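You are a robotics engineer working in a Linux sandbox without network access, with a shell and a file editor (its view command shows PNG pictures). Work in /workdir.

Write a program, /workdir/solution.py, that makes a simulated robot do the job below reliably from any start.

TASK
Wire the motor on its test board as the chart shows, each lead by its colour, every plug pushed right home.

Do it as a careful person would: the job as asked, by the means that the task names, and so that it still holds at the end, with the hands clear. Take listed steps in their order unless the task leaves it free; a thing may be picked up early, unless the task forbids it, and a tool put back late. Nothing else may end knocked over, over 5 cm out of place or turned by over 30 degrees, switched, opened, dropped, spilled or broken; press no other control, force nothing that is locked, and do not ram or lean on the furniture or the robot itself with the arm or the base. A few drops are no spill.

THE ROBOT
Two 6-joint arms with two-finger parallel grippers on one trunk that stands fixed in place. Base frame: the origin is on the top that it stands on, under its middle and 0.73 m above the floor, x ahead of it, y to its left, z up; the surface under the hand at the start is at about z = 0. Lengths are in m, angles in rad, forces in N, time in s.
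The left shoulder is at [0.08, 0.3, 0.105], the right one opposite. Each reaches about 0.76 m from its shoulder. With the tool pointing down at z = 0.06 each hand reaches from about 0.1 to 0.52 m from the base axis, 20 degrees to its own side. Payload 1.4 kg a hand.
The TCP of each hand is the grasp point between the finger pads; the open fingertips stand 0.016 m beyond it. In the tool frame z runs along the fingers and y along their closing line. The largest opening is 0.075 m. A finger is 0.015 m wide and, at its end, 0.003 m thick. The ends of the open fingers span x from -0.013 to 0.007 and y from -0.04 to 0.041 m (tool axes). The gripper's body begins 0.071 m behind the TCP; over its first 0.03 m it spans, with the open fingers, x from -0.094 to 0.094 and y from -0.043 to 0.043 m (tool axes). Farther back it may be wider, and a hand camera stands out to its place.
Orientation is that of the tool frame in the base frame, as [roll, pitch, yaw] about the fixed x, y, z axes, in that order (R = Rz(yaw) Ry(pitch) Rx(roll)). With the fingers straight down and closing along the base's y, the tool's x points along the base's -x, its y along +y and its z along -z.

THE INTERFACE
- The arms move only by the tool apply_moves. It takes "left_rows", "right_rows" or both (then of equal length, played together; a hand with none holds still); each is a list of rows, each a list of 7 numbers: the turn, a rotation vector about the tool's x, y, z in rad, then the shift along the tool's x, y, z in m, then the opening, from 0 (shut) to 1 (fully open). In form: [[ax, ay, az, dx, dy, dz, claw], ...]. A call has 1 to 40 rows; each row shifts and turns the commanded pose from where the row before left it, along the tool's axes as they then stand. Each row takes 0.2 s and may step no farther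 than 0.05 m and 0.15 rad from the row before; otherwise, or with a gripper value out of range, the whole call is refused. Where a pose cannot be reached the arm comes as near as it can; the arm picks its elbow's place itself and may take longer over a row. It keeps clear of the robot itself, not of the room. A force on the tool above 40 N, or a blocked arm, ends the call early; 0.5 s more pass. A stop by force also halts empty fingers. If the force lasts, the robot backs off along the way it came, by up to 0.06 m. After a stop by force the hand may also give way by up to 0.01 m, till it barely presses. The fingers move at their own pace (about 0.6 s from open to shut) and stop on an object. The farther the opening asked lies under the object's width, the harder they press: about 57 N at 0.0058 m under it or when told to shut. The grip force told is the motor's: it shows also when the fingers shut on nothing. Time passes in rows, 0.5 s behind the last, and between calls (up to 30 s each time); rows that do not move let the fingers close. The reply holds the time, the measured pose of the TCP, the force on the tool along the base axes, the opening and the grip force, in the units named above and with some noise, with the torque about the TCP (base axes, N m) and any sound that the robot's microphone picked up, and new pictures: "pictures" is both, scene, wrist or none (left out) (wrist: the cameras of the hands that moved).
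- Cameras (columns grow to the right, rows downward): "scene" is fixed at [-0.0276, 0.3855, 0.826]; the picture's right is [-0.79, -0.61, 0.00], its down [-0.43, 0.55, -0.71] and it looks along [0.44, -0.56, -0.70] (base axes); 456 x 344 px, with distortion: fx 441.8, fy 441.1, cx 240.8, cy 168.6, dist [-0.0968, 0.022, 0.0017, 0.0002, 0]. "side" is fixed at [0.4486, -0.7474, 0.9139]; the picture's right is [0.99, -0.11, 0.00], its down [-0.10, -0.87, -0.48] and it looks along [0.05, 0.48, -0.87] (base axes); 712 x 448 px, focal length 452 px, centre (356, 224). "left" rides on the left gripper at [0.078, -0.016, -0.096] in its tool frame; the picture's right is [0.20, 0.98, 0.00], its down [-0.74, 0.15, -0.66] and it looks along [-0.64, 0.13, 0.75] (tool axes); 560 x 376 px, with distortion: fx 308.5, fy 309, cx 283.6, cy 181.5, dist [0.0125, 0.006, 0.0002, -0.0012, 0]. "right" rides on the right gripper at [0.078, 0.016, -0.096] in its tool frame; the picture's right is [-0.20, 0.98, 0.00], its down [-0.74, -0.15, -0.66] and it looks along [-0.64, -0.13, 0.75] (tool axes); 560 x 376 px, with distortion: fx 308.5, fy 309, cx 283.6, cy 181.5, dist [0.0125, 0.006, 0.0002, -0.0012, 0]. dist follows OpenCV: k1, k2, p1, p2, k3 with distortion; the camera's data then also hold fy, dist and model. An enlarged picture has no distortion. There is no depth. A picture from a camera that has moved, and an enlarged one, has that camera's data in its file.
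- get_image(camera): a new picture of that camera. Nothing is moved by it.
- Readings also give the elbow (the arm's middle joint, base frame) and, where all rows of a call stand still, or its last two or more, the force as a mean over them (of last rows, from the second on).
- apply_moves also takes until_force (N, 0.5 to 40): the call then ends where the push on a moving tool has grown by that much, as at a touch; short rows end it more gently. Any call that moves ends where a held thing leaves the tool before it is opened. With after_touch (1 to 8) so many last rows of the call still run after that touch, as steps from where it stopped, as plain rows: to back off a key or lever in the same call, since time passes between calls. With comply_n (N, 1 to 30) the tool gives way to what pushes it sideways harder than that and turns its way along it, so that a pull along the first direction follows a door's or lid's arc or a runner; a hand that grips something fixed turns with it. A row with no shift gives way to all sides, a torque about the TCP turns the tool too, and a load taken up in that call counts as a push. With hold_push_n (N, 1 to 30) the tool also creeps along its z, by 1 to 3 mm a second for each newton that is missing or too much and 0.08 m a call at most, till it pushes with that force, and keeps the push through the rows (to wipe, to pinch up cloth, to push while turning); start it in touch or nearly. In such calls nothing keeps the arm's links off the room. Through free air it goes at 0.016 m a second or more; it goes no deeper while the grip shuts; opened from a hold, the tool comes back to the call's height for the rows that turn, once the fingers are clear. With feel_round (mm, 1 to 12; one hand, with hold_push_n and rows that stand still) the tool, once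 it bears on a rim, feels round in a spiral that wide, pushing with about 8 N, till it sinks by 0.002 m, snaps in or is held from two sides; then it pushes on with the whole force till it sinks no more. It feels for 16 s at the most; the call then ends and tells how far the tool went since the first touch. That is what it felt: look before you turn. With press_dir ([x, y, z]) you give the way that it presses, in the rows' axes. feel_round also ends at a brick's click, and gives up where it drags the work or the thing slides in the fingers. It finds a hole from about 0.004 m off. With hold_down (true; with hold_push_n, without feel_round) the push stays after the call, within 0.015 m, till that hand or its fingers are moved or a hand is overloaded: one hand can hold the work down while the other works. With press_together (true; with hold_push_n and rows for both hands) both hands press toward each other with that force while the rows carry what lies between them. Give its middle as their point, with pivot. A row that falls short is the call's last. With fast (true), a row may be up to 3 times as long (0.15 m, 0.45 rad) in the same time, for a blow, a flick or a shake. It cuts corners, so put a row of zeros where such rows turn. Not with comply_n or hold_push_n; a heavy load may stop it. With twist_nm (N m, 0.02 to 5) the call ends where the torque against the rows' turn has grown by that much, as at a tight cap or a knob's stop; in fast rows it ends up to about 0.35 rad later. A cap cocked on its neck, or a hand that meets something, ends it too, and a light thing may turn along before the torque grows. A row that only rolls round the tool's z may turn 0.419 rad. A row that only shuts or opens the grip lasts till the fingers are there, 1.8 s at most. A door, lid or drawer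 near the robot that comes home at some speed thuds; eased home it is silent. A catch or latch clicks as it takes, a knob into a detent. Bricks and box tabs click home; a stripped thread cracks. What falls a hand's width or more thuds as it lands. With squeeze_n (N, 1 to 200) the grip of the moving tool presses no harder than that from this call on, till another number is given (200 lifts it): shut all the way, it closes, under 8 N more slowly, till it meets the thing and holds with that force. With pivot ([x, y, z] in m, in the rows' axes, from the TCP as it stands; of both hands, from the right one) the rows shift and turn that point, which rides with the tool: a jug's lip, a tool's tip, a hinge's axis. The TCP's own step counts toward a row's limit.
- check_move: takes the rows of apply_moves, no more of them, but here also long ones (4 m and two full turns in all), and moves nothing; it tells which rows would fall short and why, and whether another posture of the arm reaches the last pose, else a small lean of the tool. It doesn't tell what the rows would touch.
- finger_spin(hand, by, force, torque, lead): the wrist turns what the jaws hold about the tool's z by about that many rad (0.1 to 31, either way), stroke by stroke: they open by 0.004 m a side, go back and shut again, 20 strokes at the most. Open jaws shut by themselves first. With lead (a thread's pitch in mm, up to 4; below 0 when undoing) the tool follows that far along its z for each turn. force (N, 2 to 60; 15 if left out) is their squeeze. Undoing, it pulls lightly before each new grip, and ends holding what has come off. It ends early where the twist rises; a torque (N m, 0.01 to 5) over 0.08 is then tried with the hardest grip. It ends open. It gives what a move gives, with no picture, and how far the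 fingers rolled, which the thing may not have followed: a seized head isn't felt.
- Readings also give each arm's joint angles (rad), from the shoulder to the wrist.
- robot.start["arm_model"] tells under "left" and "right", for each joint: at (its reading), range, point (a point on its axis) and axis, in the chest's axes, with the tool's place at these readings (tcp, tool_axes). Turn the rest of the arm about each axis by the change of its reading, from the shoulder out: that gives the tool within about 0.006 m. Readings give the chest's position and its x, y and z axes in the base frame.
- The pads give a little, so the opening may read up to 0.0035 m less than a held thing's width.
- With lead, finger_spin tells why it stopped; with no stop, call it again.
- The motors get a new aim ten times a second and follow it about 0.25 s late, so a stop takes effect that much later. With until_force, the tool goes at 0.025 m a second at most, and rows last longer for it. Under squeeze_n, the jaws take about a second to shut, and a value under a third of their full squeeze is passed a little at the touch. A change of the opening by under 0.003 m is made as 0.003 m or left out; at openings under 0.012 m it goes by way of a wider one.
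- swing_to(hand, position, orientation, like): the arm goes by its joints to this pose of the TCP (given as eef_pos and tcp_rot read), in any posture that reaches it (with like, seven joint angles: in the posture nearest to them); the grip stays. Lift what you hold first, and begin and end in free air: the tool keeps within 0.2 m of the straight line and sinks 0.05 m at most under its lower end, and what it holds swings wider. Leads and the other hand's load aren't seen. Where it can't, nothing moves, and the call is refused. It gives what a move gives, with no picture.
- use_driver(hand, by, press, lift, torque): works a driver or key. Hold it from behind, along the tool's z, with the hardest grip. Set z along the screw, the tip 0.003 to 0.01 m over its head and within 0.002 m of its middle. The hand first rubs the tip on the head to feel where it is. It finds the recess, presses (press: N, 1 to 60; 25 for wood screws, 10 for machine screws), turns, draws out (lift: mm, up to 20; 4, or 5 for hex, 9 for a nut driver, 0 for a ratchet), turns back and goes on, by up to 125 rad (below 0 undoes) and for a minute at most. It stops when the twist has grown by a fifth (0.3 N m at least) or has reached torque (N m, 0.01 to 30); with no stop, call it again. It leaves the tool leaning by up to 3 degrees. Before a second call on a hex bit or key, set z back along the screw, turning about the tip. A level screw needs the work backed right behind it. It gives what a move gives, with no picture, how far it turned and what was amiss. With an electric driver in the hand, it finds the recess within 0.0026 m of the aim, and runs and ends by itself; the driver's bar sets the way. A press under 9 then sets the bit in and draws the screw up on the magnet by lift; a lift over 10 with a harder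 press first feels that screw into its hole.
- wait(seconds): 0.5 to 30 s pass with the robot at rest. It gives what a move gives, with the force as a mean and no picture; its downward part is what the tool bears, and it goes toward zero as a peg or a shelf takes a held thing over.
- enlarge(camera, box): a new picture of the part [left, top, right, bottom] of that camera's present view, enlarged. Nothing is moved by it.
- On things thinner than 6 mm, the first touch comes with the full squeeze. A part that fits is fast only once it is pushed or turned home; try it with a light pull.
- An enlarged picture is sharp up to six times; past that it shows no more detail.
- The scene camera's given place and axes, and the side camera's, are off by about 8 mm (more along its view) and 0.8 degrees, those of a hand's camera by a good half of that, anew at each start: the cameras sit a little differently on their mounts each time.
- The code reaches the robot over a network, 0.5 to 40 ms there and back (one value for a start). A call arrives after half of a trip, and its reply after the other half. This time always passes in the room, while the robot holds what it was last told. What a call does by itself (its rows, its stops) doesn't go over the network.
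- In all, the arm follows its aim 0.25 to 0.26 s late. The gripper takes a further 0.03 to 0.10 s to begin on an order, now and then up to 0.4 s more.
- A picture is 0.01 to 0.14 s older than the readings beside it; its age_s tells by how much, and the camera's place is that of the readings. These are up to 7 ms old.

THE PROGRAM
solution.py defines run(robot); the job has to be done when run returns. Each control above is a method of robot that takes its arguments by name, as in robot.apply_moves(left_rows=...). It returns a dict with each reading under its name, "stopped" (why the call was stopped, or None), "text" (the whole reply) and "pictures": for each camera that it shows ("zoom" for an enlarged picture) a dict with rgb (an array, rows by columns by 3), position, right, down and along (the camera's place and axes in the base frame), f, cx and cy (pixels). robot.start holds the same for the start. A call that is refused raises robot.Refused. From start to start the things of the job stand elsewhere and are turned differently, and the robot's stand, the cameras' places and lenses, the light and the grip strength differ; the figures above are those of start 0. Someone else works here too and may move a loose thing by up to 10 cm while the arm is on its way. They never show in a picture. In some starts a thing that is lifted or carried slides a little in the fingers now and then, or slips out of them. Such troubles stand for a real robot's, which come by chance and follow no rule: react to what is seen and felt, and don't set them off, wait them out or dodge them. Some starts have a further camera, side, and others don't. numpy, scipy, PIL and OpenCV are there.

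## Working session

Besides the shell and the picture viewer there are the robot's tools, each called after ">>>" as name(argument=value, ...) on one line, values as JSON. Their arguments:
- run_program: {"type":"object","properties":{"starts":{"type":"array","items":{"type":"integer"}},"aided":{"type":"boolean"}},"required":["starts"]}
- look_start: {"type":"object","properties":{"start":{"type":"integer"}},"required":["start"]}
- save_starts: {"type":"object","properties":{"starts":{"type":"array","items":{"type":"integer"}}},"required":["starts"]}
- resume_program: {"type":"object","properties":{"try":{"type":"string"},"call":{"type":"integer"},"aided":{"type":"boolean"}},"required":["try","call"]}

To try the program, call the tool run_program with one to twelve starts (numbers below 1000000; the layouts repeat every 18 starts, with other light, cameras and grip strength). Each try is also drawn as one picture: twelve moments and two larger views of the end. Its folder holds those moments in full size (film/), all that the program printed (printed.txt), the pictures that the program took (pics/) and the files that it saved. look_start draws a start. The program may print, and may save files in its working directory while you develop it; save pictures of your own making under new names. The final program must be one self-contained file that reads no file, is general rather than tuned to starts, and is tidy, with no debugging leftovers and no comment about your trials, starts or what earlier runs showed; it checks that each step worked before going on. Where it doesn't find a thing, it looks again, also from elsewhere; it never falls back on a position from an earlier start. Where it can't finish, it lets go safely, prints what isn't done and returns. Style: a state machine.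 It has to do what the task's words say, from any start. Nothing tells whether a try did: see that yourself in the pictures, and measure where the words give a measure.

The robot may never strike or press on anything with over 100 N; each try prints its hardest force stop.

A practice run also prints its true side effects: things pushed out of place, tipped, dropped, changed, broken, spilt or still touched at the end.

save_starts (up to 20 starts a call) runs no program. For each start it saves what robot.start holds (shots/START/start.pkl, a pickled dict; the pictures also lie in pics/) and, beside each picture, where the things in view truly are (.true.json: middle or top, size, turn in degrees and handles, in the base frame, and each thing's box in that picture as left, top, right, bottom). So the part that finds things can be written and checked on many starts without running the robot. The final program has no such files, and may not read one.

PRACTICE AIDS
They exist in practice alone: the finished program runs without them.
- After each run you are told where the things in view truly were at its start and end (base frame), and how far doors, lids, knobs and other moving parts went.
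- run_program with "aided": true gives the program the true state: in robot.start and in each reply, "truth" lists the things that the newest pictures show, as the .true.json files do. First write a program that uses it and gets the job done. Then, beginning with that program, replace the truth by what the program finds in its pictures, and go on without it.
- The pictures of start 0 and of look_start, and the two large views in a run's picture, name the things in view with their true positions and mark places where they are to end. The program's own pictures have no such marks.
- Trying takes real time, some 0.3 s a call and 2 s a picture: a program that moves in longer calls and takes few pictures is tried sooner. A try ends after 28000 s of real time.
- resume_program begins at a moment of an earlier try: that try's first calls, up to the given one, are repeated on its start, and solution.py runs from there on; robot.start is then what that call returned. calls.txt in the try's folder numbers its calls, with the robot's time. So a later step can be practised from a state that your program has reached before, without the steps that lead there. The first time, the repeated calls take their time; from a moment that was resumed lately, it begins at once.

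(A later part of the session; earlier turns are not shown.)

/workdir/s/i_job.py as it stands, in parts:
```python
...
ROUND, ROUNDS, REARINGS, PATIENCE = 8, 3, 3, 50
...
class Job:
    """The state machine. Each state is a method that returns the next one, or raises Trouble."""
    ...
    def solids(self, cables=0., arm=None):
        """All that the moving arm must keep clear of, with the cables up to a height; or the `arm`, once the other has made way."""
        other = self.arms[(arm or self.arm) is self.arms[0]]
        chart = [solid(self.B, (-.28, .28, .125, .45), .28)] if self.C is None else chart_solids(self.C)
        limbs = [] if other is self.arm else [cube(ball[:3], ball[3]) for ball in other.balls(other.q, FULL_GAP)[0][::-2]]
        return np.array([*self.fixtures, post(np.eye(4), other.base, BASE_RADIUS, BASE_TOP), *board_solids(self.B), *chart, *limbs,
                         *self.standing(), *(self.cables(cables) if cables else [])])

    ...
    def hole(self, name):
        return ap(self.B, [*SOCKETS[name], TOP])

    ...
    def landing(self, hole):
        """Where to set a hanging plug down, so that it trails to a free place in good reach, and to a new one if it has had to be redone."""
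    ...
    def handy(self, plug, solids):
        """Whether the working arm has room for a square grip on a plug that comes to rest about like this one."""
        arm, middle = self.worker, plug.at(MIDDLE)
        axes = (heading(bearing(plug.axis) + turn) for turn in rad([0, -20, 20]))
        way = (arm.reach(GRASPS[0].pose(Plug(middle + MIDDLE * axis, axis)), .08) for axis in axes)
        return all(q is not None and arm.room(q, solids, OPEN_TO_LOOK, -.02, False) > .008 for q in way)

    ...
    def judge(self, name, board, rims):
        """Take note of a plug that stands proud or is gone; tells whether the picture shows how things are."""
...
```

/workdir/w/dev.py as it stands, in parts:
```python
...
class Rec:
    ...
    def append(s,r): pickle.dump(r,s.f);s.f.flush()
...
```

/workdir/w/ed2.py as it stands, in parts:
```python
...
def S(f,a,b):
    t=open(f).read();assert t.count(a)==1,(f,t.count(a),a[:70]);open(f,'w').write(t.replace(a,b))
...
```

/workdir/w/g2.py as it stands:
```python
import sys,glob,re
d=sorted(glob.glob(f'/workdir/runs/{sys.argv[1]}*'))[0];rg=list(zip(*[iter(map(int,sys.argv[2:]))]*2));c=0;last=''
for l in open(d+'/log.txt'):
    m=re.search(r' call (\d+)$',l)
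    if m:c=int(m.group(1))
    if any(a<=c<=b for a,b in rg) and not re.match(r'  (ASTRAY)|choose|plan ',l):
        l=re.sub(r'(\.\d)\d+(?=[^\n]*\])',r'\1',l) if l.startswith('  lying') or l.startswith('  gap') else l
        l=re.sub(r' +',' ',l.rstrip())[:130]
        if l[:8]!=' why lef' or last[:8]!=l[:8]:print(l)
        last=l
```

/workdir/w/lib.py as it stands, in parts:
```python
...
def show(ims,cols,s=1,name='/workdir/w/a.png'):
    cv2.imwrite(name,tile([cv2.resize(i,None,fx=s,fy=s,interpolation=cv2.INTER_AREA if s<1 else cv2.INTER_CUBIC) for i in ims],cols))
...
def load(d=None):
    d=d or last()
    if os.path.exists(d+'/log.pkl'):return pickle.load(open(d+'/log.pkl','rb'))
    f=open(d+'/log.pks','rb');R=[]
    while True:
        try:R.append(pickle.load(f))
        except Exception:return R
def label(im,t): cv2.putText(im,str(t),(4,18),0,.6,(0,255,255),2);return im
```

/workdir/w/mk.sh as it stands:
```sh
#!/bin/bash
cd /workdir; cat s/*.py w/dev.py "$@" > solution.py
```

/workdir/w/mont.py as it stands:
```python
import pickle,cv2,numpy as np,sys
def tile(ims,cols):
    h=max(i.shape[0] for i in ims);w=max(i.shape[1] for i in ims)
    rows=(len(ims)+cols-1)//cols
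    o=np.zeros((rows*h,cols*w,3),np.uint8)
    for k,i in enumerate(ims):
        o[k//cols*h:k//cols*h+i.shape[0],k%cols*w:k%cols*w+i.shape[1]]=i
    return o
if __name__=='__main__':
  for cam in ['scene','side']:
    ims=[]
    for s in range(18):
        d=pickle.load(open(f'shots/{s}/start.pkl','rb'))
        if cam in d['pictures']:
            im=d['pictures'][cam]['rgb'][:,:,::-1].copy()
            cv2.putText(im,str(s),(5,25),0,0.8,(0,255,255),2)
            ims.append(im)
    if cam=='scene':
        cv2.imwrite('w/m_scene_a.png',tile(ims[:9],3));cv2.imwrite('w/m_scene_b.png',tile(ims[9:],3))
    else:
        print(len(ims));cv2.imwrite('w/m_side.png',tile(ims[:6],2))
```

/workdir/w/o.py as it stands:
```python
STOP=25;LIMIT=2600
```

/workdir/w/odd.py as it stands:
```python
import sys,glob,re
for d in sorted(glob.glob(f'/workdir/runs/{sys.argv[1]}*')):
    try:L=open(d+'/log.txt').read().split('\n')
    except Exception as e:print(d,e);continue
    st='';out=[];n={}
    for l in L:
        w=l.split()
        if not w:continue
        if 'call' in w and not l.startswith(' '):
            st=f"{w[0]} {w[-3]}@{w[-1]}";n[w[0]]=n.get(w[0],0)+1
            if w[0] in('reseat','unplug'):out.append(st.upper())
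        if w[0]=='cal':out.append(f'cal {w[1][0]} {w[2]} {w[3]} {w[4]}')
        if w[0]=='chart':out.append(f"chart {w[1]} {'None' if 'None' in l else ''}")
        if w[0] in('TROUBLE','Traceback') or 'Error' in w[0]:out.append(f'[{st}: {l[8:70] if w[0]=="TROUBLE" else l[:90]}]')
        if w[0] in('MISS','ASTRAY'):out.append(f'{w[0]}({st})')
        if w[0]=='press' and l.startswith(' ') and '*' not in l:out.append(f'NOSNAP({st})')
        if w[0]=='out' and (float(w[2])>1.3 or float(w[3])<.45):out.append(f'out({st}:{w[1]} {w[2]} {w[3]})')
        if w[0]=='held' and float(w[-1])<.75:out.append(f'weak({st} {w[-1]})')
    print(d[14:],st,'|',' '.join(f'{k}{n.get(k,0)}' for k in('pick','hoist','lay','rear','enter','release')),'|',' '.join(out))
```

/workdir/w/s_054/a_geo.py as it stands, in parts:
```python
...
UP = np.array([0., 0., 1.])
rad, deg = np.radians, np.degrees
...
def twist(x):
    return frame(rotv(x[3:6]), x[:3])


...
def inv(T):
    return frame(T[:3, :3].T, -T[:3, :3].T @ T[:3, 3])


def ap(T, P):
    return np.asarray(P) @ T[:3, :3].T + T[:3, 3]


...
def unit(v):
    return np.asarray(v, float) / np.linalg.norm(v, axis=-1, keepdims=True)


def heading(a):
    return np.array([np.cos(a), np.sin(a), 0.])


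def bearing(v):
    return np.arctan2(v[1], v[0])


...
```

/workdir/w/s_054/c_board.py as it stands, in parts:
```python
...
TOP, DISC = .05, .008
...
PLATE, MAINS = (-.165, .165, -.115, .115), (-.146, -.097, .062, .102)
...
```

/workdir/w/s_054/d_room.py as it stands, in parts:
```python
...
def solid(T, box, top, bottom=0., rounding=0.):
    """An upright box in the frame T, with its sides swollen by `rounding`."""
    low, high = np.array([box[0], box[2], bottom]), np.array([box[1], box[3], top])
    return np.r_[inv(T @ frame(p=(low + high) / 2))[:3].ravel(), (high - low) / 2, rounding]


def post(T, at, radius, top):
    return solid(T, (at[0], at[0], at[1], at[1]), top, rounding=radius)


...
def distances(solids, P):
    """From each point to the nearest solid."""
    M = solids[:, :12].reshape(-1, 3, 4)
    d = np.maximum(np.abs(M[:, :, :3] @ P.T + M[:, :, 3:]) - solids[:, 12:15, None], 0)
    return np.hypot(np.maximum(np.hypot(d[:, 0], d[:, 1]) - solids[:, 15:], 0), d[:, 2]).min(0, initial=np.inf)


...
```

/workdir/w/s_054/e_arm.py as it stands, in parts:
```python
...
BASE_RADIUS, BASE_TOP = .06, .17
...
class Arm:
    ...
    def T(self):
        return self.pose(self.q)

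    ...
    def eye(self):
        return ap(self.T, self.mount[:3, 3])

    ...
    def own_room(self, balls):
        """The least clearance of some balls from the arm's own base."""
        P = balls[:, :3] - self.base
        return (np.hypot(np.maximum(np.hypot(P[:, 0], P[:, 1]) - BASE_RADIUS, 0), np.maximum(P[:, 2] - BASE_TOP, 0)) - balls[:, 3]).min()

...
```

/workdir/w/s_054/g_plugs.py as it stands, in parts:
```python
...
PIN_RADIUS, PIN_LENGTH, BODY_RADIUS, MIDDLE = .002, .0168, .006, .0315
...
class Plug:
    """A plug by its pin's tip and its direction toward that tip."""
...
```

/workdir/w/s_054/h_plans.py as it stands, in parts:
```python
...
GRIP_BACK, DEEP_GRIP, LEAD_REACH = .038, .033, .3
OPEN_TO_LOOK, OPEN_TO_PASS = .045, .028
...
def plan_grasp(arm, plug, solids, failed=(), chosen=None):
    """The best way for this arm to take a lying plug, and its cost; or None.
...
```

```bash
cd /workdir/w; cat ed2.py; cat > e.py <<'E'
from ed2 import *
S(A,'''    def room(self, q, solids, gap=None''','''    def hand_room(self, q, gap):
        """The hand's clearance from the arm's own base, which the robot itself keeps it farther from than it must."""
        balls, count = self.balls(q, gap, False)
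        return self.own_room(balls[:count])

    def room(self, q, solids, gap=None''')
S(A,"BASE_RADIUS, BASE_TOP = .06, .17","BASE_RADIUS, BASE_TOP, BASE_BERTH = .06, .17, .035")
S(H,'''            balls, count = arm.balls(way[1] + .8 * bend, 0)
            room = min(arm.room(way[1], solids, OPEN_TO_PASS, laden=False), arm.own_room(balls[:count]))
''','''            room = min(arm.room(way[1], solids, OPEN_TO_PASS, laden=False), arm.hand_room(way[1] + .8 * bend, 0))
''')
S(H,'''                cost = grasp.cost + 12000 * max(enough - room, 0) + 30 * alike - 25 * (grasp is chosen)
''','''                cost = grasp.cost + 12000 * max(enough - room, 0) + 3000 * max(BASE_BERTH - arm.hand_room(q, grasp.gap), 0)
                cost += 60 * alike - 25 * (grasp is chosen)
''')
S(J,'''        return all(q is not None and arm.room(q, solids, OPEN_TO_LOOK, -.02, False) > .008 for q in way)''',
'''        return all(q is not None and arm.room(q, solids, OPEN_TO_LOOK, -.02, False) > .008 and arm.hand_room(q, OPEN_TO_LOOK) > BASE_BERTH for q in way)''')
S(J,'''        self.fixtures = [post(np.eye(4), (.02, 0), .032, 1.), post(np.eye(4), (.02, 0), .05, .03)]
''','''        self.fixtures = [post(twist([.02, 0, 0, 0, -slant, 0]), (0, 0), .032, 1.) for slant in rad([0, 14, 28])] + [post(np.eye(4), (.02, 0), .05, .03)]
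''')
S(J,'''            start = self.anchor + (LEAD_REACH - .01) * unit((start - self.anchor) * [1, 1, 0])
''','''            start = self.anchor + (LEAD_REACH - .01) * unit((start - self.anchor) * [1, 1, 0])
            start[0] = max(start[0], .12)
''')
S(J,'''        """Take up the next thing to be done; a lead that has had many tries waits till the others have had theirs."""''',
'''        """Take up the next thing to be done. A lead that has had many tries waits for the others, unless it is half done."""''')
S(J,'''key=lambda item: self.tries[item[0]] // ROUND))''','''key=lambda item: (item[0] not in self.seated.values(), self.tries[item[0]] // ROUND)))''')
S(J,'''            if self.judge(name, *sight):
                self.looks[name] = 3
''','''            if self.judge(name, *sight):
                self.looks[name] = 3
            elif self.looks[name] == 3 and not self.presses[name]:
                self.proud.add(name)
''')
S(J,'''        """Look the plugs over once more, since a dragged cable may have lifted one."""''',
'''        """Look the plugs over once more, since a dragged cable may have lifted one. One that is never seen well is pressed again."""''')
E
python3 e.py; cat > t85.py <<'E'
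from lib import *
class Rb:
    start=pickle.load(open('/workdir/shots/1/start.pkl','rb'))
L=pickle.load(open('layouts.pkl','rb'))
for k in (17,10,2,11,1,8):
    job=Job(Rb);job.B,job.C=L[k];job.worker=job.arm=arm=job.arms[0]
    for name in ('U1','U2'):
        job.seated={name:'brown'} if name=='U1' else dict(L='brown',U1='brown',U2='blue');job.socket='N';hole=job.hole(name)*[1,1,0]
        out=[]
        for a in range(125,190,8):
            line=job.B[:3,:3]@heading(rad(a));plug=Plug(hole+(.22+MIDDLE)*line+.006*UP,line)
            g,c=plan_grasp(arm,plug,job.solids());out.append(f'{a}:{c:.0f}'+('' if g is None or g.way>0 else '-')+'h'*job.handy(plug,job.solids()))
        job.colour='blue';job.landed=-1;s=job.landing(hole)
        print(k,name,*out,'| spot',ap(inv(job.B),s)[:2],round(deg(bearing(job.B[:3,:3].T@(s-hole)))))
E
python3 t85.py
```

```text
A='../s/e_arm.py';H='../s/h_plans.py';J='../s/i_job.py';G='../s/g_plugs.py'
def S(f,a,b):
    t=open(f).read();assert t.count(a)==1,(f,t.count(a),a[:70]);open(f,'w').write(t.replace(a,b))
def Bt(f,a,b,new):
    t=open(f).read();assert t.count(a)==1,(f,t.count(a),a[:70]);i=t.index(a);k=t.index(b,i+1);open(f,'w').write(t[:i]+new+t[k:])
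17 U1 125:45- 133:35- 141:35- 149:25 157:18 165:18 173:7 181:8 189:29 | spot [-0.38  0.1 ] 158
17 U2 125:inf 133:146 141:35- 149:35- 157:18 165:18 173:33 181:46- 189:66- | spot [-0.3  0.1] 145
10 U1 125:43- 133:35- 141:35- 149:25 157:18 165:18 173:4 181:0 189:4 | spot [-0.34  0.04] 166
10 U2 125:inf 133:146 141:35- 149:35- 157:18 165:18 173:18 181:25 189:42- | spot [-0.3   0.06] 152
2 U1 125:46- 133:35- 141:35- 149:18 157:18 165:18 173:4 181:0 189:4 | spot [-0.38  0.02] 171
2 U2 125:inf 133:146 141:35- 149:35- 157:18 165:18 173:7 181:8 189:29 | spot [-0.38  0.06] 158
11 U1 125:46- 133:35- 141:35- 149:35- 157:18 165:18 173:7 181:0 189:8 | spot [-0.34  0.04] 166
11 U2 125:inf 133:146 141:35- 149:35- 157:33 165:18 173:18 181:29 189:42- | spot [-0.3   0.06] 152
1 U1 125:43- 133:35- 141:35- 149:35- 157:18 165:18 173:4 181:0 189:4 | spot [-0.32 -0.  ] 173
1 U2 125:inf 133:146 141:35- 149:35- 157:18 165:18 173:18 181:8 189:22 | spot [-0.36  0.04] 160
8 U1 125:43- 133:19 141:21 149:4 157:4 165:4 173:4 181:0 189:4 | spot [-0.38  0.06] 164
8 U2 125:inf 133:146 141:22 149:11 157:4 165:4 173:4 181:18 189:86 | spot [-0.3   0.06] 152
```

```bash
cd /workdir/w; cat > e.py <<'E'
from ed2 import *
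S(J,"3 * np.maximum(.24 - np.linalg.norm(ends - base, axis=1), 0)","3 * np.maximum(.205 - np.linalg.norm(ends - base, axis=1), 0)")
E
python3 e.py; sed -i 's/for k in (17,10,2,11,1,8)/for k in (17,10,2,11,1,8,14,4,13,5,0)/; s/job.worker=job.arm=arm=job.arms\[0\]/job.worker=job.arm=arm=job.arms[int(k in(0,3,5,6,7))]/' t85.py; python3 t85.py
```

```text
17 U1 125:45- 133:35- 141:35- 149:25 157:18 165:18 173:7 181:8 189:29 | spot [-0.36  0.02] 170
17 U2 125:inf 133:146 141:35- 149:35- 157:18 165:18 173:33 181:46- 189:66- | spot [-0.3   0.04] 155
10 U1 125:43- 133:35- 141:35- 149:25 157:18 165:18 173:4 181:0 189:4 | spot [-0.36 -0.02] 177
10 U2 125:inf 133:146 141:35- 149:35- 157:18 165:18 173:18 181:25 189:42- | spot [-0.32 -0.  ] 164
2 U1 125:46- 133:35- 141:35- 149:18 157:18 165:18 173:4 181:0 189:4 | spot [-0.3  -0.04] -179
2 U2 125:inf 133:146 141:35- 149:35- 157:18 165:18 173:7 181:8 189:29 | spot [-0.38 -0.02] 170
11 U1 125:46- 133:35- 141:35- 149:35- 157:18 165:18 173:7 181:0 189:8 | spot [-0.38 -0.02] 177
11 U2 125:inf 133:146 141:35- 149:35- 157:33 165:18 173:18 181:29 189:42- | spot [-0.34 -0.  ] 165
1 U1 125:43- 133:35- 141:35- 149:35- 157:18 165:18 173:4 181:0 189:4 | spot [-0.3  -0.04] -179
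1 U2 125:inf 133:146 141:35- 149:35- 157:18 165:18 173:18 181:8 189:22 | spot [-0.34 -0.04] 172
8 U1 125:43- 133:19 141:21 149:4 157:4 165:4 173:4 181:0 189:4 | spot [-0.36 -0.  ] 174
8 U2 125:inf 133:146 141:22 149:11 157:4 165:4 173:4 181:18 189:86 | spot [-0.34  0.02] 162
14 U1 125:82- 133:46- 141:38- 149:35- 157:35- 165:18 173:18 181:0 189:4 | spot [-0.36 -0.1 ] -169
14 U2 125:inf 133:161 141:35- 149:35- 157:35- 165:33 173:18 181:18 189:8 | spot [-0.38 -0.08] 180
4 U1 125:188- 133:75- 141:46- 149:35- 157:35- 165:18 173:18 181:0 189:4 | spot [-0.3  -0.12] -162
4 U2 125:inf 133:164 141:35- 149:35- 157:35- 165:33 173:18 181:18 189:0 | spot [-0.3  -0.12] -171
13 U1 125:82- 133:46- 141:35- 149:18 157:18 165:4 173:4 181:0 189:4 | spot [-0.34 -0.06] -175
13 U2 125:inf 133:146 141:35- 149:25 157:18 165:11 173:4 181:0 189:11 | spot [-0.38 -0.04] 173
5 U1 125:81- 133:46- 141:35- 149:35- 157:35- 165:18 173:18 181:0 189:8 | spot [-0.36  0.02] 170
5 U2 125:inf 133:164 141:35- 149:35- 157:35- 165:33 173:18 181:26 189:107- | spot [-0.36  0.02] 163
0 U1 125:242- 133:102- 141:49- 149:38- 157:33 165:18 173:18 181:0 189:4 | spot [-0.38  0.02] 171
0 U2 125:inf 133:164 141:35- 149:35- 157:35- 165:18 173:18 181:0 189:45 | spot [-0.38  0.02] 164
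```

```bash
cd /workdir/w; cat > e.py <<'E'
from ed2 import *
S(J,"3 * np.maximum(.205 - np.linalg.norm(ends - base, axis=1), 0)","3 * np.maximum(.24 - np.linalg.norm(ends - base, axis=1), 0)\n        cost += 5 * np.maximum(.125 - distances(np.array([solid(self.B, MAINS, TOP)]), ends), 0)")
E
python3 e.py; python3 t85.py | sed 's/125:.*|//'
```

```text
17 U1  spot [-0.36  0.04] 167
17 U2  spot [-0.36  0.04] 160
10 U1  spot [-0.36  0.04] 167
10 U2  spot [-0.36  0.04] 160
2 U1  spot [-0.38  0.02] 171
2 U2  spot [-0.36  0.04] 160
11 U1  spot [-0.36  0.04] 167
11 U2  spot [-0.36  0.04] 160
1 U1  spot [-0.32 -0.  ] 173
1 U2  spot [-0.32  0.02] 160
8 U1  spot [-0.36  0.04] 167
8 U2  spot [-0.36  0.04] 160
14 U1  spot [-0.38 -0.02] 177
14 U2  spot [-0.32 -0.02] 168
4 U1  spot [-0.38 -0.08] -173
4 U2  spot [-0.38 -0.06] 177
13 U1  spot [-0.38 -0.  ] 174
13 U2  spot [-0.34  0.02] 162
5 U1  spot [-0.36  0.02] 170
5 U2  spot [-0.36  0.02] 163
0 U1  spot [-0.38  0.02] 171
0 U2  spot [-0.38  0.02] 164
```

```bash
cd /workdir; bash w/mk.sh w/o.py; python3 -c "import ast;ast.parse(open('solution.py').read())"; cp -r s w/s_056
```

```text
(no output)
```

>>> run_program(starts=[125,143,118,101,56,50,33,60,43])

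```text
start 125: the program ran to its end; ended at 1663 s after 1575 calls; force stops 0; side effects: tb green lead is still touched; picture: runs/056_start125/film.png
truly, at the start (base frame, m): brown lead middle [0.392, -0.247, 0.004]; brown plug middle [0.398, -0.132, 0.006], turned -9.0 degrees; brown plug middle [0.433, -0.141, 0.006], turned -11.0 degrees; blue lead middle [0.135, -0.175, 0.002]; blue plug middle [0.126, -0.061, 0.006], turned -2.0 degrees; blue plug middle [0.162, -0.064, 0.006], turned -2.0 degrees; green lead middle [0.46, -0.228, 0.002]; green plug middle [0.472, -0.113, 0.006], turned 160.0 degrees; green plug middle [0.506, -0.124, 0.006], turned -9.0 degrees; red lead middle [0.388, -0.175, 0.002]; red plug middle [0.374, -0.067, 0.006], turned 171.0 degrees; red plug middle [0.409, -0.058, 0.006], turned 17.0 degrees; white lead middle [0.221, -0.197, 0.002]; white plug middle [0.22, -0.082, 0.006], turned -3.0 degrees; white plug middle [0.256, -0.088, 0.006], turned -7.0 degrees; wiring chart middle [0.549, 0.158, 0.133], turned -85.0 degrees
truly, at the end (base frame, m): brown lead middle [0.291, 0.195, 0.099]; brown plug middle [0.215, 0.201, 0.061], turned 163.0 degrees; brown plug middle [0.252, 0.277, 0.061], turned -168.0 degrees; blue lead middle [0.247, 0.237, 0.103]; blue plug middle [0.207, 0.272, 0.061], turned 165.0 degrees; blue plug middle [0.17, 0.197, 0.061], turned -137.0 degrees; green lead middle [0.145, 0.242, 0.086]; green plug middle [0.175, 0.152, 0.061], turned -141.0 degrees; green plug middle [0.163, 0.267, 0.061], turned -9.0 degrees; red lead middle [0.277, 0.088, 0.075]; red plug middle [0.233, 0.039, 0.061], turned 139.0 degrees; red plug middle [0.225, 0.113, 0.061], turned 95.0 degrees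; white lead middle [0.239, 0.069, 0.084]; white plug middle [0.188, 0.034, 0.061], turned 111.0 degrees; white plug middle [0.18, 0.108, 0.061], turned 56.0 degrees; motor test board middle [0.254, 0.168, 0.048], turned -84.0 degrees

start 143: the program ran to its end; ended at 1558 s after 1461 calls; force stops 0; side effects: none; picture: runs/056_start143/film.png
truly, at the start (base frame, m): brown lead middle [0.392, -0.247, 0.004]; brown plug middle [0.398, -0.132, 0.006], turned -9.0 degrees; brown plug middle [0.433, -0.141, 0.006], turned -11.0 degrees; blue lead middle [0.135, -0.175, 0.002]; blue plug middle [0.126, -0.061, 0.006], turned -2.0 degrees; blue plug middle [0.162, -0.064, 0.006], turned -2.0 degrees; green lead middle [0.46, -0.228, 0.002]; green plug middle [0.472, -0.113, 0.006], turned 160.0 degrees; green plug middle [0.506, -0.124, 0.006], turned -9.0 degrees; red lead middle [0.388, -0.175, 0.002]; red plug middle [0.374, -0.067, 0.006], turned 171.0 degrees; red plug middle [0.409, -0.058, 0.006], turned 17.0 degrees; white lead middle [0.221, -0.197, 0.002]; white plug middle [0.22, -0.082, 0.006], turned -3.0 degrees; white plug middle [0.256, -0.088, 0.006], turned -7.0 degrees; wiring chart middle [0.549, 0.158, 0.133], turned -85.0 degrees
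truly, at the end (base frame, m): brown lead middle [0.296, 0.201, 0.097]; brown plug middle [0.215, 0.201, 0.061], turned 147.0 degrees; brown plug middle [0.252, 0.277, 0.061], turned 141.0 degrees; blue lead middle [0.193, 0.28, 0.076]; blue plug middle [0.207, 0.272, 0.061], turned 105.0 degrees; blue plug middle [0.17, 0.197, 0.061], turned -154.0 degrees; green lead middle [0.207, 0.252, 0.092]; green plug middle [0.175, 0.152, 0.061], turned 168.0 degrees; green plug middle [0.162, 0.267, 0.061], turned -7.0 degrees; red lead middle [0.276, 0.089, 0.077]; red plug middle [0.233, 0.039, 0.061], turned 140.0 degrees; red plug middle [0.225, 0.113, 0.061], turned 65.0 degrees; white lead middle [0.237, 0.071, 0.087]; white plug middle [0.188, 0.034, 0.061], turned 112.0 degrees; white plug middle [0.18, 0.108, 0.061], turned 49.0 degrees; motor test board middle [0.254, 0.168, 0.048], turned -84.0 degrees

start 118: the program ran to its end; ended at 1750 s after 1617 calls; force stops 0; side effects: none; picture: runs/056_start118/film.png
truly, at the start (base frame, m): brown lead middle [0.428, -0.277, 0.002]; brown plug middle [0.394, -0.168, 0.006], turned 14.0 degrees; brown plug middle [0.43, -0.163, 0.006], turned 10.0 degrees; blue lead middle [0.139, -0.177, 0.002]; blue plug middle [0.124, -0.063, 0.006], turned 1.0 degrees; blue plug middle [0.16, -0.064, 0.006], turned 1.0 degrees; green lead middle [0.502, -0.275, 0.002]; green plug middle [0.495, -0.16, 0.006], turned 0.0 degrees; green plug middle [0.531, -0.164, 0.006], turned -4.0 degrees; red lead middle [0.33, -0.227, 0.002]; red plug middle [0.314, -0.114, 0.006], turned 71.0 degrees; red plug middle [0.35, -0.114, 0.006], turned 174.0 degrees; white lead middle [0.226, -0.206, 0.002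]; white plug middle [0.224, -0.091, 0.006], turned -2.0 degrees; white plug middle [0.26, -0.096, 0.006], turned -6.0 degrees; motor test board middle [0.273, 0.171, 0.048], turned -83.0 degrees
truly, at the end (base frame, m): brown lead middle [0.316, 0.214, 0.093]; brown plug middle [0.234, 0.204, 0.061], turned -169.0 degrees; brown plug middle [0.27, 0.28, 0.061], turned 151.0 degrees; blue lead middle [0.214, 0.282, 0.076]; blue plug middle [0.226, 0.274, 0.061], turned 97.0 degrees; blue plug middle [0.19, 0.198, 0.061], turned -122.0 degrees; green lead middle [0.246, 0.239, 0.099]; green plug middle [0.195, 0.154, 0.061], turned 175.0 degrees; green plug middle [0.181, 0.269, 0.061], turned -5.0 degrees; red lead middle [0.295, 0.09, 0.077]; red plug middle [0.254, 0.042, 0.061], turned 139.0 degrees; red plug middle [0.245, 0.115, 0.061], turned 97.0 degrees; white lead middle [0.185, 0.062, 0.07]; white plug middle [0.209, 0.036, 0.061], turned 120.0 degrees; white plug middle [0.2, 0.11, 0.061], turned 116.0 degrees; motor test board middle [0.273, 0.171, 0.048], turned -83.0 degrees

start 101: the program ran to its end; ended at 1670 s after 1581 calls; force stops 0; side effects: none; picture: runs/056_start101/film.png
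truly, at the start (base frame, m): brown lead middle [0.416, -0.27, 0.002]; brown plug middle [0.389, -0.158, 0.006], turned 10.0 degrees; brown plug middle [0.425, -0.156, 0.006], turned 6.0 degrees; blue lead middle [0.233, -0.16, 0.002]; blue plug middle [0.213, -0.048, 0.006], turned 5.0 degrees; blue plug middle [0.248, -0.045, 0.006], turned 5.0 degrees; green lead middle [0.564, -0.196, 0.002]; green plug middle [0.507, -0.096, 0.006], turned 26.0 degrees; green plug middle [0.541, -0.084, 0.006], turned 22.0 degrees; red lead middle [0.344, -0.164, 0.004]; red plug middle [0.375, -0.052, 0.006], turned -29.0 degrees; red plug middle [0.407, -0.07, 0.006], turned -30.0 degrees; white lead middle [0.32, -0.272, 0.002]; white plug middle [0.261, -0.174, 0.006], turned 26.0 degrees; white plug middle [0.294, -0.16, 0.006], turned 23.0 degrees; wiring chart middle [0.526, 0.219, 0.133], turned -93.0 degrees
truly, at the end (base frame, m): brown lead middle [0.287, 0.189, 0.096]; brown plug middle [0.227, 0.21, 0.061], turned 97.0 degrees; brown plug middle [0.264, 0.285, 0.061], turned 98.0 degrees; blue lead middle [0.267, 0.216, 0.104]; blue plug middle [0.182, 0.206, 0.061], turned -154.0 degrees; blue plug middle [0.22, 0.281, 0.061], turned -129.0 degrees; green lead middle [0.179, 0.226, 0.099]; green plug middle [0.175, 0.276, 0.061], turned 81.0 degrees; green plug middle [0.187, 0.161, 0.061], turned 179.0 degrees; red lead middle [0.296, 0.091, 0.075]; red plug middle [0.244, 0.048, 0.061], turned 133.0 degrees; red plug middle [0.236, 0.122, 0.061], turned 119.0 degrees; white lead middle [0.262, 0.086, 0.092]; white plug middle [0.191, 0.117, 0.061], turned -170.0 degrees; white plug middle [0.199, 0.043, 0.061], turned 116.0 degrees; motor test board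 middle [0.266, 0.177, 0.048], turned -84.0 degrees

start 56: the program ran to its end; ended at 1941 s after 1812 calls; force stops 0; side effects: none; picture: runs/056_start56/film.png
truly, at the start (base frame, m): brown lead middle [0.399, -0.294, 0.002]; brown plug middle [0.405, -0.181, 0.006], turned -6.0 degrees; brown plug middle [0.418, -0.183, 0.006], turned 173.0 degrees; blue lead middle [0.151, -0.247, 0.002]; blue plug middle [0.144, -0.132, 0.006], turned -3.0 degrees; blue plug middle [0.18, -0.135, 0.006], turned -3.0 degrees; green lead middle [0.482, -0.227, 0.002]; green plug middle [0.485, -0.115, 0.006], turned 164.0 degrees; green plug middle [0.52, -0.116, 0.006], turned 165.0 degrees; red lead middle [0.381, -0.189, 0.004]; red plug middle [0.371, -0.085, 0.006], turned 11.0 degrees; red plug middle [0.406, -0.076, 0.006], turned -162.0 degrees; white lead middle [0.34, -0.169, 0.002]; white plug middle [0.279, -0.072, 0.006], turned 29.0 degrees; white plug middle [0.312, -0.058, 0.006], turned 26.0 degrees; wiring chart middle [0.539, 0.192, 0.133], turned -90.0 degrees
truly, at the end (base frame, m): brown lead middle [0.298, 0.189, 0.1]; brown plug middle [0.264, 0.273, 0.061], turned -78.0 degrees; brown plug middle [0.229, 0.197, 0.061], turned -14.0 degrees; blue lead middle [0.259, 0.232, 0.105]; blue plug middle [0.219, 0.267, 0.061], turned 135.0 degrees; blue plug middle [0.185, 0.19, 0.061], turned 170.0 degrees; green lead middle [0.228, 0.19, 0.093]; green plug middle [0.175, 0.261, 0.061], turned -63.0 degrees; green plug middle [0.191, 0.146, 0.061], turned -161.0 degrees; red lead middle [0.284, 0.084, 0.08]; red plug middle [0.252, 0.035, 0.061], turned 143.0 degrees; red plug middle [0.241, 0.108, 0.061], turned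 127.0 degrees; white lead middle [0.262, 0.06, 0.078]; white plug middle [0.207, 0.029, 0.061], turned 114.0 degrees; white plug middle [0.197, 0.102, 0.061], turned 0.0 degrees; motor test board middle [0.269, 0.165, 0.048], turned -82.0 degrees

start 50: the program ran to its end; ended at 1449 s after 1328 calls; force stops 0; side effects: none; picture: runs/056_start50/film.png
truly, at the start (base frame, m): brown lead middle [0.418, -0.198, 0.002]; brown plug middle [0.401, -0.086, 0.006], turned 3.0 degrees; brown plug middle [0.436, -0.083, 0.006], turned 0.0 degrees; blue lead middle [0.219, -0.167, 0.003]; blue plug middle [0.186, -0.066, 0.006], turned 26.0 degrees; blue plug middle [0.219, -0.05, 0.006], turned 20.0 degrees; green lead middle [0.498, -0.212, 0.002]; green plug middle [0.505, -0.098, 0.006], turned -7.0 degrees; green plug middle [0.541, -0.106, 0.006], turned -11.0 degrees; red lead middle [0.359, -0.281, 0.002]; red plug middle [0.33, -0.167, 0.006], turned 12.0 degrees; red plug middle [0.351, -0.172, 0.006], turned -170.0 degrees; white lead middle [0.255, -0.283, 0.002]; white plug middle [0.24, -0.169, 0.006], turned -1.0 degrees; white plug middle [0.276, -0.17, 0.006], turned 0.0 degrees; wiring chart middle [0.545, 0.192, 0.133], turned -92.0 degrees
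truly, at the end (base frame, m): brown lead middle [0.306, 0.184, 0.101]; brown plug middle [0.24, 0.21, 0.061], turned 177.0 degrees; brown plug middle [0.29, 0.277, 0.061], turned 124.0 degrees; blue lead middle [0.185, 0.261, 0.074]; blue plug middle [0.246, 0.28, 0.061], turned -13.0 degrees; blue plug middle [0.195, 0.213, 0.061], turned -156.0 degrees; green lead middle [0.196, 0.27, 0.083]; green plug middle [0.201, 0.284, 0.061], turned 117.0 degrees; green plug middle [0.191, 0.169, 0.061], turned -20.0 degrees; red lead middle [0.28, 0.084, 0.072]; red plug middle [0.226, 0.047, 0.061], turned 125.0 degrees; red plug middle [0.232, 0.121, 0.061], turned 66.0 degrees; white lead middle [0.235, 0.076, 0.087]; white plug middle [0.181, 0.051, 0.061], turned 109.0 degrees; white plug middle [0.187, 0.125, 0.061], turned 49.0 degrees; motor test board middle [0.271, 0.17, 0.048], turned -95.0 degrees

start 33: the program ran to its end; ended at 1547 s after 1389 calls; force stops 0; side effects: none; picture: runs/056_start33/film.png
truly, at the start (base frame, m): brown lead middle [0.476, -0.311, 0.003]; brown plug middle [0.437, -0.2, 0.006], turned 52.0 degrees; brown plug middle [0.487, -0.196, 0.007], turned 93.0 degrees; blue lead middle [0.182, -0.297, 0.002]; blue plug middle [0.219, -0.189, 0.006], turned -25.0 degrees; blue plug middle [0.251, -0.205, 0.006], turned -25.0 degrees; green lead middle [0.648, -0.265, 0.002]; green plug middle [0.586, -0.168, 0.006], turned 29.0 degrees; green plug middle [0.619, -0.154, 0.006], turned 25.0 degrees; red lead middle [0.478, -0.195, 0.002]; red plug middle [0.396, -0.116, 0.006], turned -147.0 degrees; red plug middle [0.424, -0.094, 0.006], turned -146.0 degrees; white lead middle [0.285, -0.221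, 0.002]; white plug middle [0.278, -0.106, 0.006], turned 0.0 degrees; white plug middle [0.314, -0.11, 0.006], turned -4.0 degrees; motor test board middle [0.302, 0.12, 0.048], turned -88.0 degrees
truly, at the end (base frame, m): brown lead middle [0.341, 0.145, 0.1]; brown plug middle [0.266, 0.156, 0.061], turned 152.0 degrees; brown plug middle [0.309, 0.228, 0.061], turned -156.0 degrees; blue lead middle [0.289, 0.155, 0.083]; blue plug middle [0.221, 0.155, 0.061], turned 154.0 degrees; blue plug middle [0.264, 0.227, 0.061], turned -2.0 degrees; green lead middle [0.225, 0.203, 0.09]; green plug middle [0.222, 0.11, 0.061], turned 167.0 degrees; green plug middle [0.219, 0.226, 0.061], turned -3.0 degrees; red lead middle [0.254, 0.028, 0.074]; red plug middle [0.269, 0.067, 0.061], turned -85.0 degrees; red plug middle [0.271, -0.007, 0.061], turned 131.0 degrees; white lead middle [0.281, 0.025, 0.081]; white plug middle [0.226, -0.008, 0.061], turned 112.0 degrees; white plug middle [0.224, 0.066, 0.061], turned 39.0 degrees; motor test board middle [0.302, 0.12, 0.048], turned -88.0 degrees

start 60: the program ran to its end; ended at 1396 s after 1272 calls; force stops 0; side effects: none; picture: runs/056_start60/film.png
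truly, at the start (base frame, m): brown lead middle [0.401, -0.594, 0.004]; brown plug middle [0.386, -0.48, 0.006], turned 178.0 degrees; brown plug middle [0.423, -0.48, 0.006], turned 179.0 degrees; blue lead middle [0.083, -0.504, 0.002]; blue plug middle [0.109, -0.392, 0.006], turned -20.0 degrees; blue plug middle [0.143, -0.406, 0.006], turned -20.0 degrees; green lead middle [0.552, -0.508, 0.002]; green plug middle [0.538, -0.394, 0.006], turned 4.0 degrees; green plug middle [0.574, -0.396, 0.006], turned 0.0 degrees; red lead middle [0.425, -0.519, 0.002]; red plug middle [0.396, -0.41, 0.006], turned 171.0 degrees; red plug middle [0.431, -0.403, 0.006], turned 167.0 degrees; white lead middle [0.274, -0.554, 0.002]; white plug middle [0.235, -0.446, 0.006], turned 17.0 degrees; white plug middle [0.27, -0.44, 0.006], turned 13.0 degrees; wiring chart middle [0.563, -0.101, 0.133], turned -88.0 degrees
truly, at the end (base frame, m): brown lead middle [0.326, -0.087, 0.085]; brown plug middle [0.249, -0.141, 0.061], turned -86.0 degrees; brown plug middle [0.297, -0.072, 0.061], turned -122.0 degrees; blue lead middle [0.286, -0.103, 0.132]; blue plug middle [0.204, -0.14, 0.061], turned -86.0 degrees; blue plug middle [0.252, -0.07, 0.061], turned -132.0 degrees; green lead middle [0.183, -0.128, 0.084]; green plug middle [0.207, -0.069, 0.061], turned -148.0 degrees; green plug middle [0.203, -0.184, 0.061], turned 13.0 degrees; red lead middle [0.3, -0.232, 0.103]; red plug middle [0.244, -0.304, 0.061], turned -80.0 degrees; red plug middle [0.247, -0.23, 0.061], turned 155.0 degrees; white lead middle [0.257, -0.271, 0.09]; white plug middle [0.202, -0.229, 0.061], turned 148.0 degrees; white plug middle [0.199, -0.303, 0.061], turned 101.0 degrees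; motor test board middle [0.283, -0.179, 0.048], turned -92.0 degrees

start 43: the program ran to its end; ended at 1409 s after 1400 calls; force stops 0; side effects: none; picture: runs/056_start43/film.png
truly, at the start (base frame, m): brown lead middle [0.664, -0.321, 0.002]; brown plug middle [0.579, -0.244, 0.006], turned 45.0 degrees; brown plug middle [0.607, -0.221, 0.006], turned 41.0 degrees; blue lead middle [0.433, -0.546, 0.002]; blue plug middle [0.366, -0.452, 0.006], turned 29.0 degrees; blue plug middle [0.399, -0.436, 0.006], turned 29.0 degrees; green lead middle [0.767, -0.276, 0.002]; green plug middle [0.672, -0.211, 0.006], turned 53.0 degrees; green plug middle [0.696, -0.185, 0.006], turned 49.0 degrees; red lead middle [0.638, -0.369, 0.002]; red plug middle [0.543, -0.304, 0.006], turned 110.0 degrees; red plug middle [0.568, -0.278, 0.006], turned -139.0 degrees; white lead middle [0.541, -0.443, 0.002]; white plug middle [0.447, -0.377, 0.006], turned 52.0 degrees; white plug middle [0.472, -0.351, 0.006], turned 48.0 degrees; wiring chart middle [0.501, 0.07, 0.133], turned -49.0 degrees
truly, at the end (base frame, m): brown lead middle [0.348, -0.093, 0.096]; brown plug middle [0.287, -0.143, 0.061], turned -175.0 degrees; brown plug middle [0.274, -0.06, 0.061], turned -81.0 degrees; blue lead middle [0.267, -0.102, 0.089]; blue plug middle [0.252, -0.173, 0.061], turned -157.0 degrees; blue plug middle [0.24, -0.09, 0.061], turned 45.0 degrees; green lead middle [0.207, -0.155, 0.082]; green plug middle [0.281, -0.206, 0.061], turned -102.0 degrees; green plug middle [0.206, -0.119, 0.061], turned 20.0 degrees; red lead middle [0.428, -0.218, 0.078]; red plug middle [0.393, -0.267, 0.061], turned 172.0 degrees; red plug middle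 [0.345, -0.211, 0.061], turned 128.0 degrees; white lead middle [0.338, -0.295, 0.056]; white plug middle [0.359, -0.296, 0.061], turned 156.0 degrees; white plug middle [0.311, -0.24, 0.061], turned 179.0 degrees; motor test board middle [0.337, -0.149, 0.048], turned -49.0 degrees
```

```bash
cd /workdir/w; python3 odd.py 056 | fold -w 250
```

```text
056_start101 finish None@1576 | pick13 hoist5 lay3 rear14 enter17 release11 | cal l 8 0.71 True chart 0.82  ASTRAY(press N@526) ASTRAY(press N@526) ASTRAY(press N@526) ASTRAY(press N@526) ASTRAY(press N@526) ASTRAY(press N@526) NOSNAP(press N@526) ou
t(release Z2@888:Z2 2.7 0.7) out(move_over Z2@896:Z2 3.1 0.66) NOSNAP(press PE@961) MISS(enter Z2@1427) MISS(enter Z2@1456) MISS(enter Z2@1483) MISS(enter Z2@1504) out(inspect Z2@1553:L 0.6 0.34)
056_start118 finish None@1612 | pick18 hoist5 lay7 rear18 enter14 release11 | cal l 8 0.8 True chart 0.85  NOSNAP(press U2@382) NOSNAP(press U2@434) NOSNAP(press U2@498) [rear N@625: a move was stopped: stopped in row 5 (left hand): the held thi] wea
k(hover PE@1081 0.63)
056_start125 finish None@1569 | pick15 hoist5 lay5 rear15 enter14 release11 | cal l 9 0.91 True chart 0.85  NOSNAP(press U2@404) NOSNAP(press E@756) out(release PE@1027:PE -1.4 0.37) MISS(enter Z2@1498)
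056_start143 finish None@1455 | pick17 hoist5 lay6 rear17 enter13 release11 | cal l 9 0.91 True chart 0.83  MISS(enter U1@136) [rear N@451: a move was stopped: stopped in row 2 (left hand): the held thi] ASTRAY(pick N@517) MISS(enter Z2@1390)
056_start33 finish None@1384 | pick16 hoist5 lay5 rear15 enter10 release10 | cal l 9 0.87 True chart 0.9  [pick N@429: the fingers do not get down to the plug] cal r 10 0.67 True
056_start43 finish None@1395 | pick13 hoist5 lay2 rear13 enter14 release10 | cal r 8 1.16 True chart 0.8  weak(rear U1@58 0.55) [rear U1@58: the plug in the hand is not seen] MISS(enter L@292) [rear N@479: a move was stopped: stopped in row 3 (right 
hand): the held th] MISS(enter N@586) MISS(enter N@612) MISS(enter N@639)
056_start50 finish None@1323 | pick14 hoist5 lay4 rear14 enter11 release10 | cal l 8 0.75 True chart 0.87  cal r 8 0.65 True ASTRAY(pick Z1@928) MISS(enter C2@1131) ASTRAY(pick Z2@1186) out(inspect Z2@1300:U1 0.3 0.36)
056_start56 finish None@1806 | pick21 hoist5 lay7 rear21 enter12 release11 | cal l 8 0.74 True chart 0.87  [rear L@239: a move was stopped: stopped in row 4 (left hand): the held thi] cal r 9 0.57 True [approach E@690: a place is out of reach] [rear 
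PE@909: a move was stopped: stopped in row 4 (left hand): the held thi] [rear PE@970: a move was stopped: stopped in row 6 (left hand): the held thi] [rear PE@1016: a move was stopped: stopped in row 4 (left hand): the held thi] NOSNAP(press Z2@1129)
056_start60 finish None@1267 | pick11 hoist7 lay1 rear16 enter11 release10 | cal r 8 0.79 True chart 0.81  NOSNAP(press C1@270) weak(hover E@1192 0.65) out(inspect E@1243:L -0.4 0.11) out(inspect None@1249:U1 -0.0 0.2)
```

View /workdir/runs/056_start125/film.png

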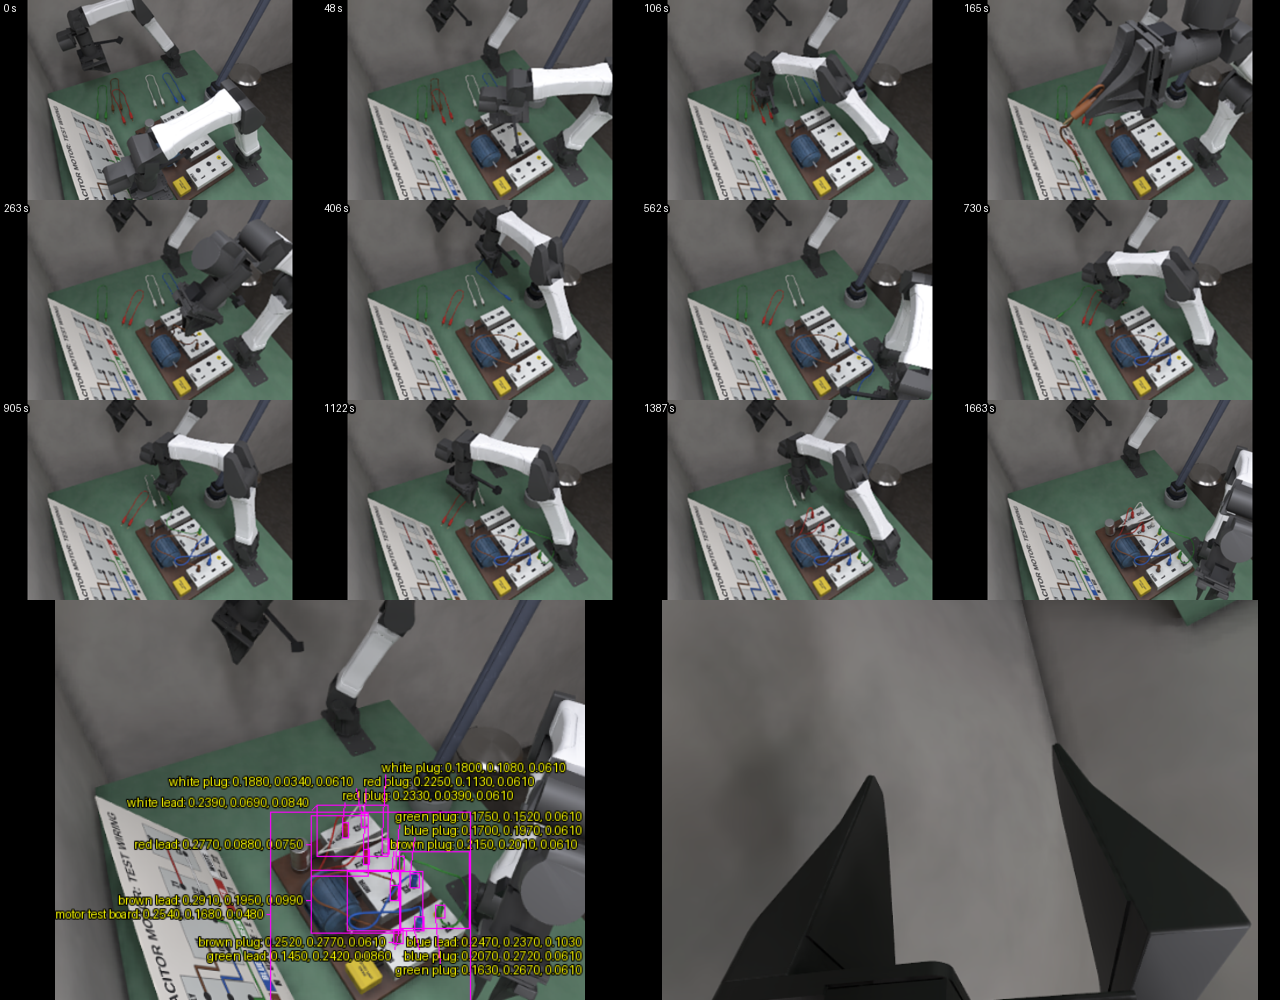

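```bash
cd /workdir/w; python3 g2.py 056_start125 690 1040 | cut -c1-120 | grep -v -E "lying|gap|board|wall|aimed|entry|pull"; python3 - <<'E'
from lib import *
R=[r for r in load('/workdir/runs/056_start125') if r['tag']=='film']
print([r['text'] for r in R])
E
```

```text
hoist green E call 709
 spot [ 0.3 -0.18 0. ]
hover green E call 733
 plugging left 1.11 50
 held [12.48 0.528 48.712] [34.481 0.021] 0.95
 joint [12.674 0.46 48.074] [33.502 0.063] 0.97
aim green E call 739
enter green E call 750
press green E call 756
 press 9:10.8/9.3 11.5:11.9/15.1 14:12.9/15.9 16.5:13.3/19.2 18:14.0/20.2 20:15.7/22.2 23:16.2/27.7 26:16.4/29.0 [-0.4 -
hover green E call 789
 plugging left 1.38 70
 held [13.083 0.3 47.604] [34.032 -0.053] 0.93
aim green E call 795
enter green E call 802
press green E call 808
 press 9:11.2/9.9 11.5:11.6/12.4 14:12.5/15.5 16.5:13.7/17.8 18:14.4/19.2 20:19.4/19.3* 23:21.0/26.9* [ 1.9 -6.9 21. -2.
release green E call 824
 out E -0.3 0.64
seek green PE call 832
 plan left [ 0.252 -0.096 0.006] -19 1.87 -1 [ 0. 0. -5.] 35
approach green PE call 835
pick green PE call 839
 grip 0.0107 [-2.023 -0.478 7.472] -80
rear green PE call 854
lay green PE call 854
 laid [ 0.24 -0.15 0.006] 10
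seek green PE call 862
 plan left [ 0.241 -0.15 0.006] -58 1.82 1 [ 0. 0. -5.] 0
approach green PE call 865
pick green PE call 869
 grip 0.0105 [-2.975 -2.452 9.393] 87
rear green PE call 882
 hold ('PE',) left 5 2.48
 site [ 0.138 -0.107 0.028] 90 [66. 21.036]
 arc 3.3:49+21/27 2.3:31+20/32 1.5:27+15/34 1.8:23+8/35 2.1:18+2/35 2.4:4+0/32
 held [ 0.855 0.175 50.335] [14.213 -0.003] 0.96
hover green PE call 913
 plugging left inf None
relay green PE call 913
 hold ('PE',) left 5 2.48
hover green C2 call 913
 plugging left 0.34 20
 held [ 0.165 0.24 51.583] [14.816 -0.016] 0.94
 joint [ 0.192 0.235 51.541] [14.79 -0.007] 0.94
aim green C2 call 919
enter green C2 call 928
press green C2 call 936
 press 9:12.8/11.2 11.5:13.5/13.0 14:17.9/14.9* 16.5:18.3/19.2* [ 0.3 -1.6 18.3 -1.7 -1. 0.4]
release green C2 call 946
 out C2 0.3 0.59
move_over green C2 call 954
 hold ('C2', 'PE') left 5 3.09
 out C2 0.8 0.56
 regripped 0.0107 [-0.6 -0.1 -0.4 -0. -0.3 0.1]
hover green PE call 986
 plugging left 1.32 50
 held [ 0.22 0.005 43.326] [ 4.971 -0.267] 0.77
aim green PE call 1004
enter green PE call 1011
press green PE call 1017
 press 9:10.8/11.7 11.5:12.7/14.3 14:16.5/15.8* 16.5:16.6/22.6* [ 0.3 -1.3 16.6 -0.4 -0.6 -0.8]
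release green PE call 1027
 out PE -1.4 0.37
seek red C1 call 1035
 plan left [0.217 0.107 0.006] 131 1.65 1 [0. 0. 0.] 4
approach red C1 call 1038
['0 pick U1', '1 hoist U1', '2 hoist U1', '3 release U1', '4 pick L', '5 release L', '6 pick U2', '7 hoist U2', '8 hoist U2', '9 release U2', '10 pick N', '11 lay N', '12 pick N', '13 release N', '14 pick E', '15 lay E', '16 pick E', '17 hoist E', '18 hoist E', '19 release E', '20 pick PE', '21 lay PE', '22 pick PE', '23 release C2', '24 regrip C2', '25 drape PE', '26 release PE', '27 pick C1', '28 hoist C1', '29 hoist C1', '30 release C1', '31 pick Z1', '32 lay Z1', '33 pick Z1', '34 release Z1', '35 pick C2', '36 hoist C2', '37 hoist C2', '38 release C2', '39 pick Z2', '40 lay Z2', '41 pick Z2', '42 release Z2', '43 finish None']
```

```bash
cd /workdir/w; cat > t86.py <<'E'
from lib import *
ims=[]
for run,idx in (('056_start125',[23,24,25,26,27,43]),):
    R=[r for r in load('/workdir/runs/'+run) if r['tag']=='film']
    for i in idx:
        im=np.ascontiguousarray(R[i]['im'][...,::-1]);h,w=im.shape[:2]
        if i!=43:im=cv2.resize(im[h//5:,w//4:w-w//8],None,fx=1.6,fy=1.6,interpolation=cv2.INTER_CUBIC)
        ims.append(label(cv2.resize(im,(456,380)),R[i]['text']))
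show(ims,3)
E
python3 t86.py
```

```text
(no output)
```

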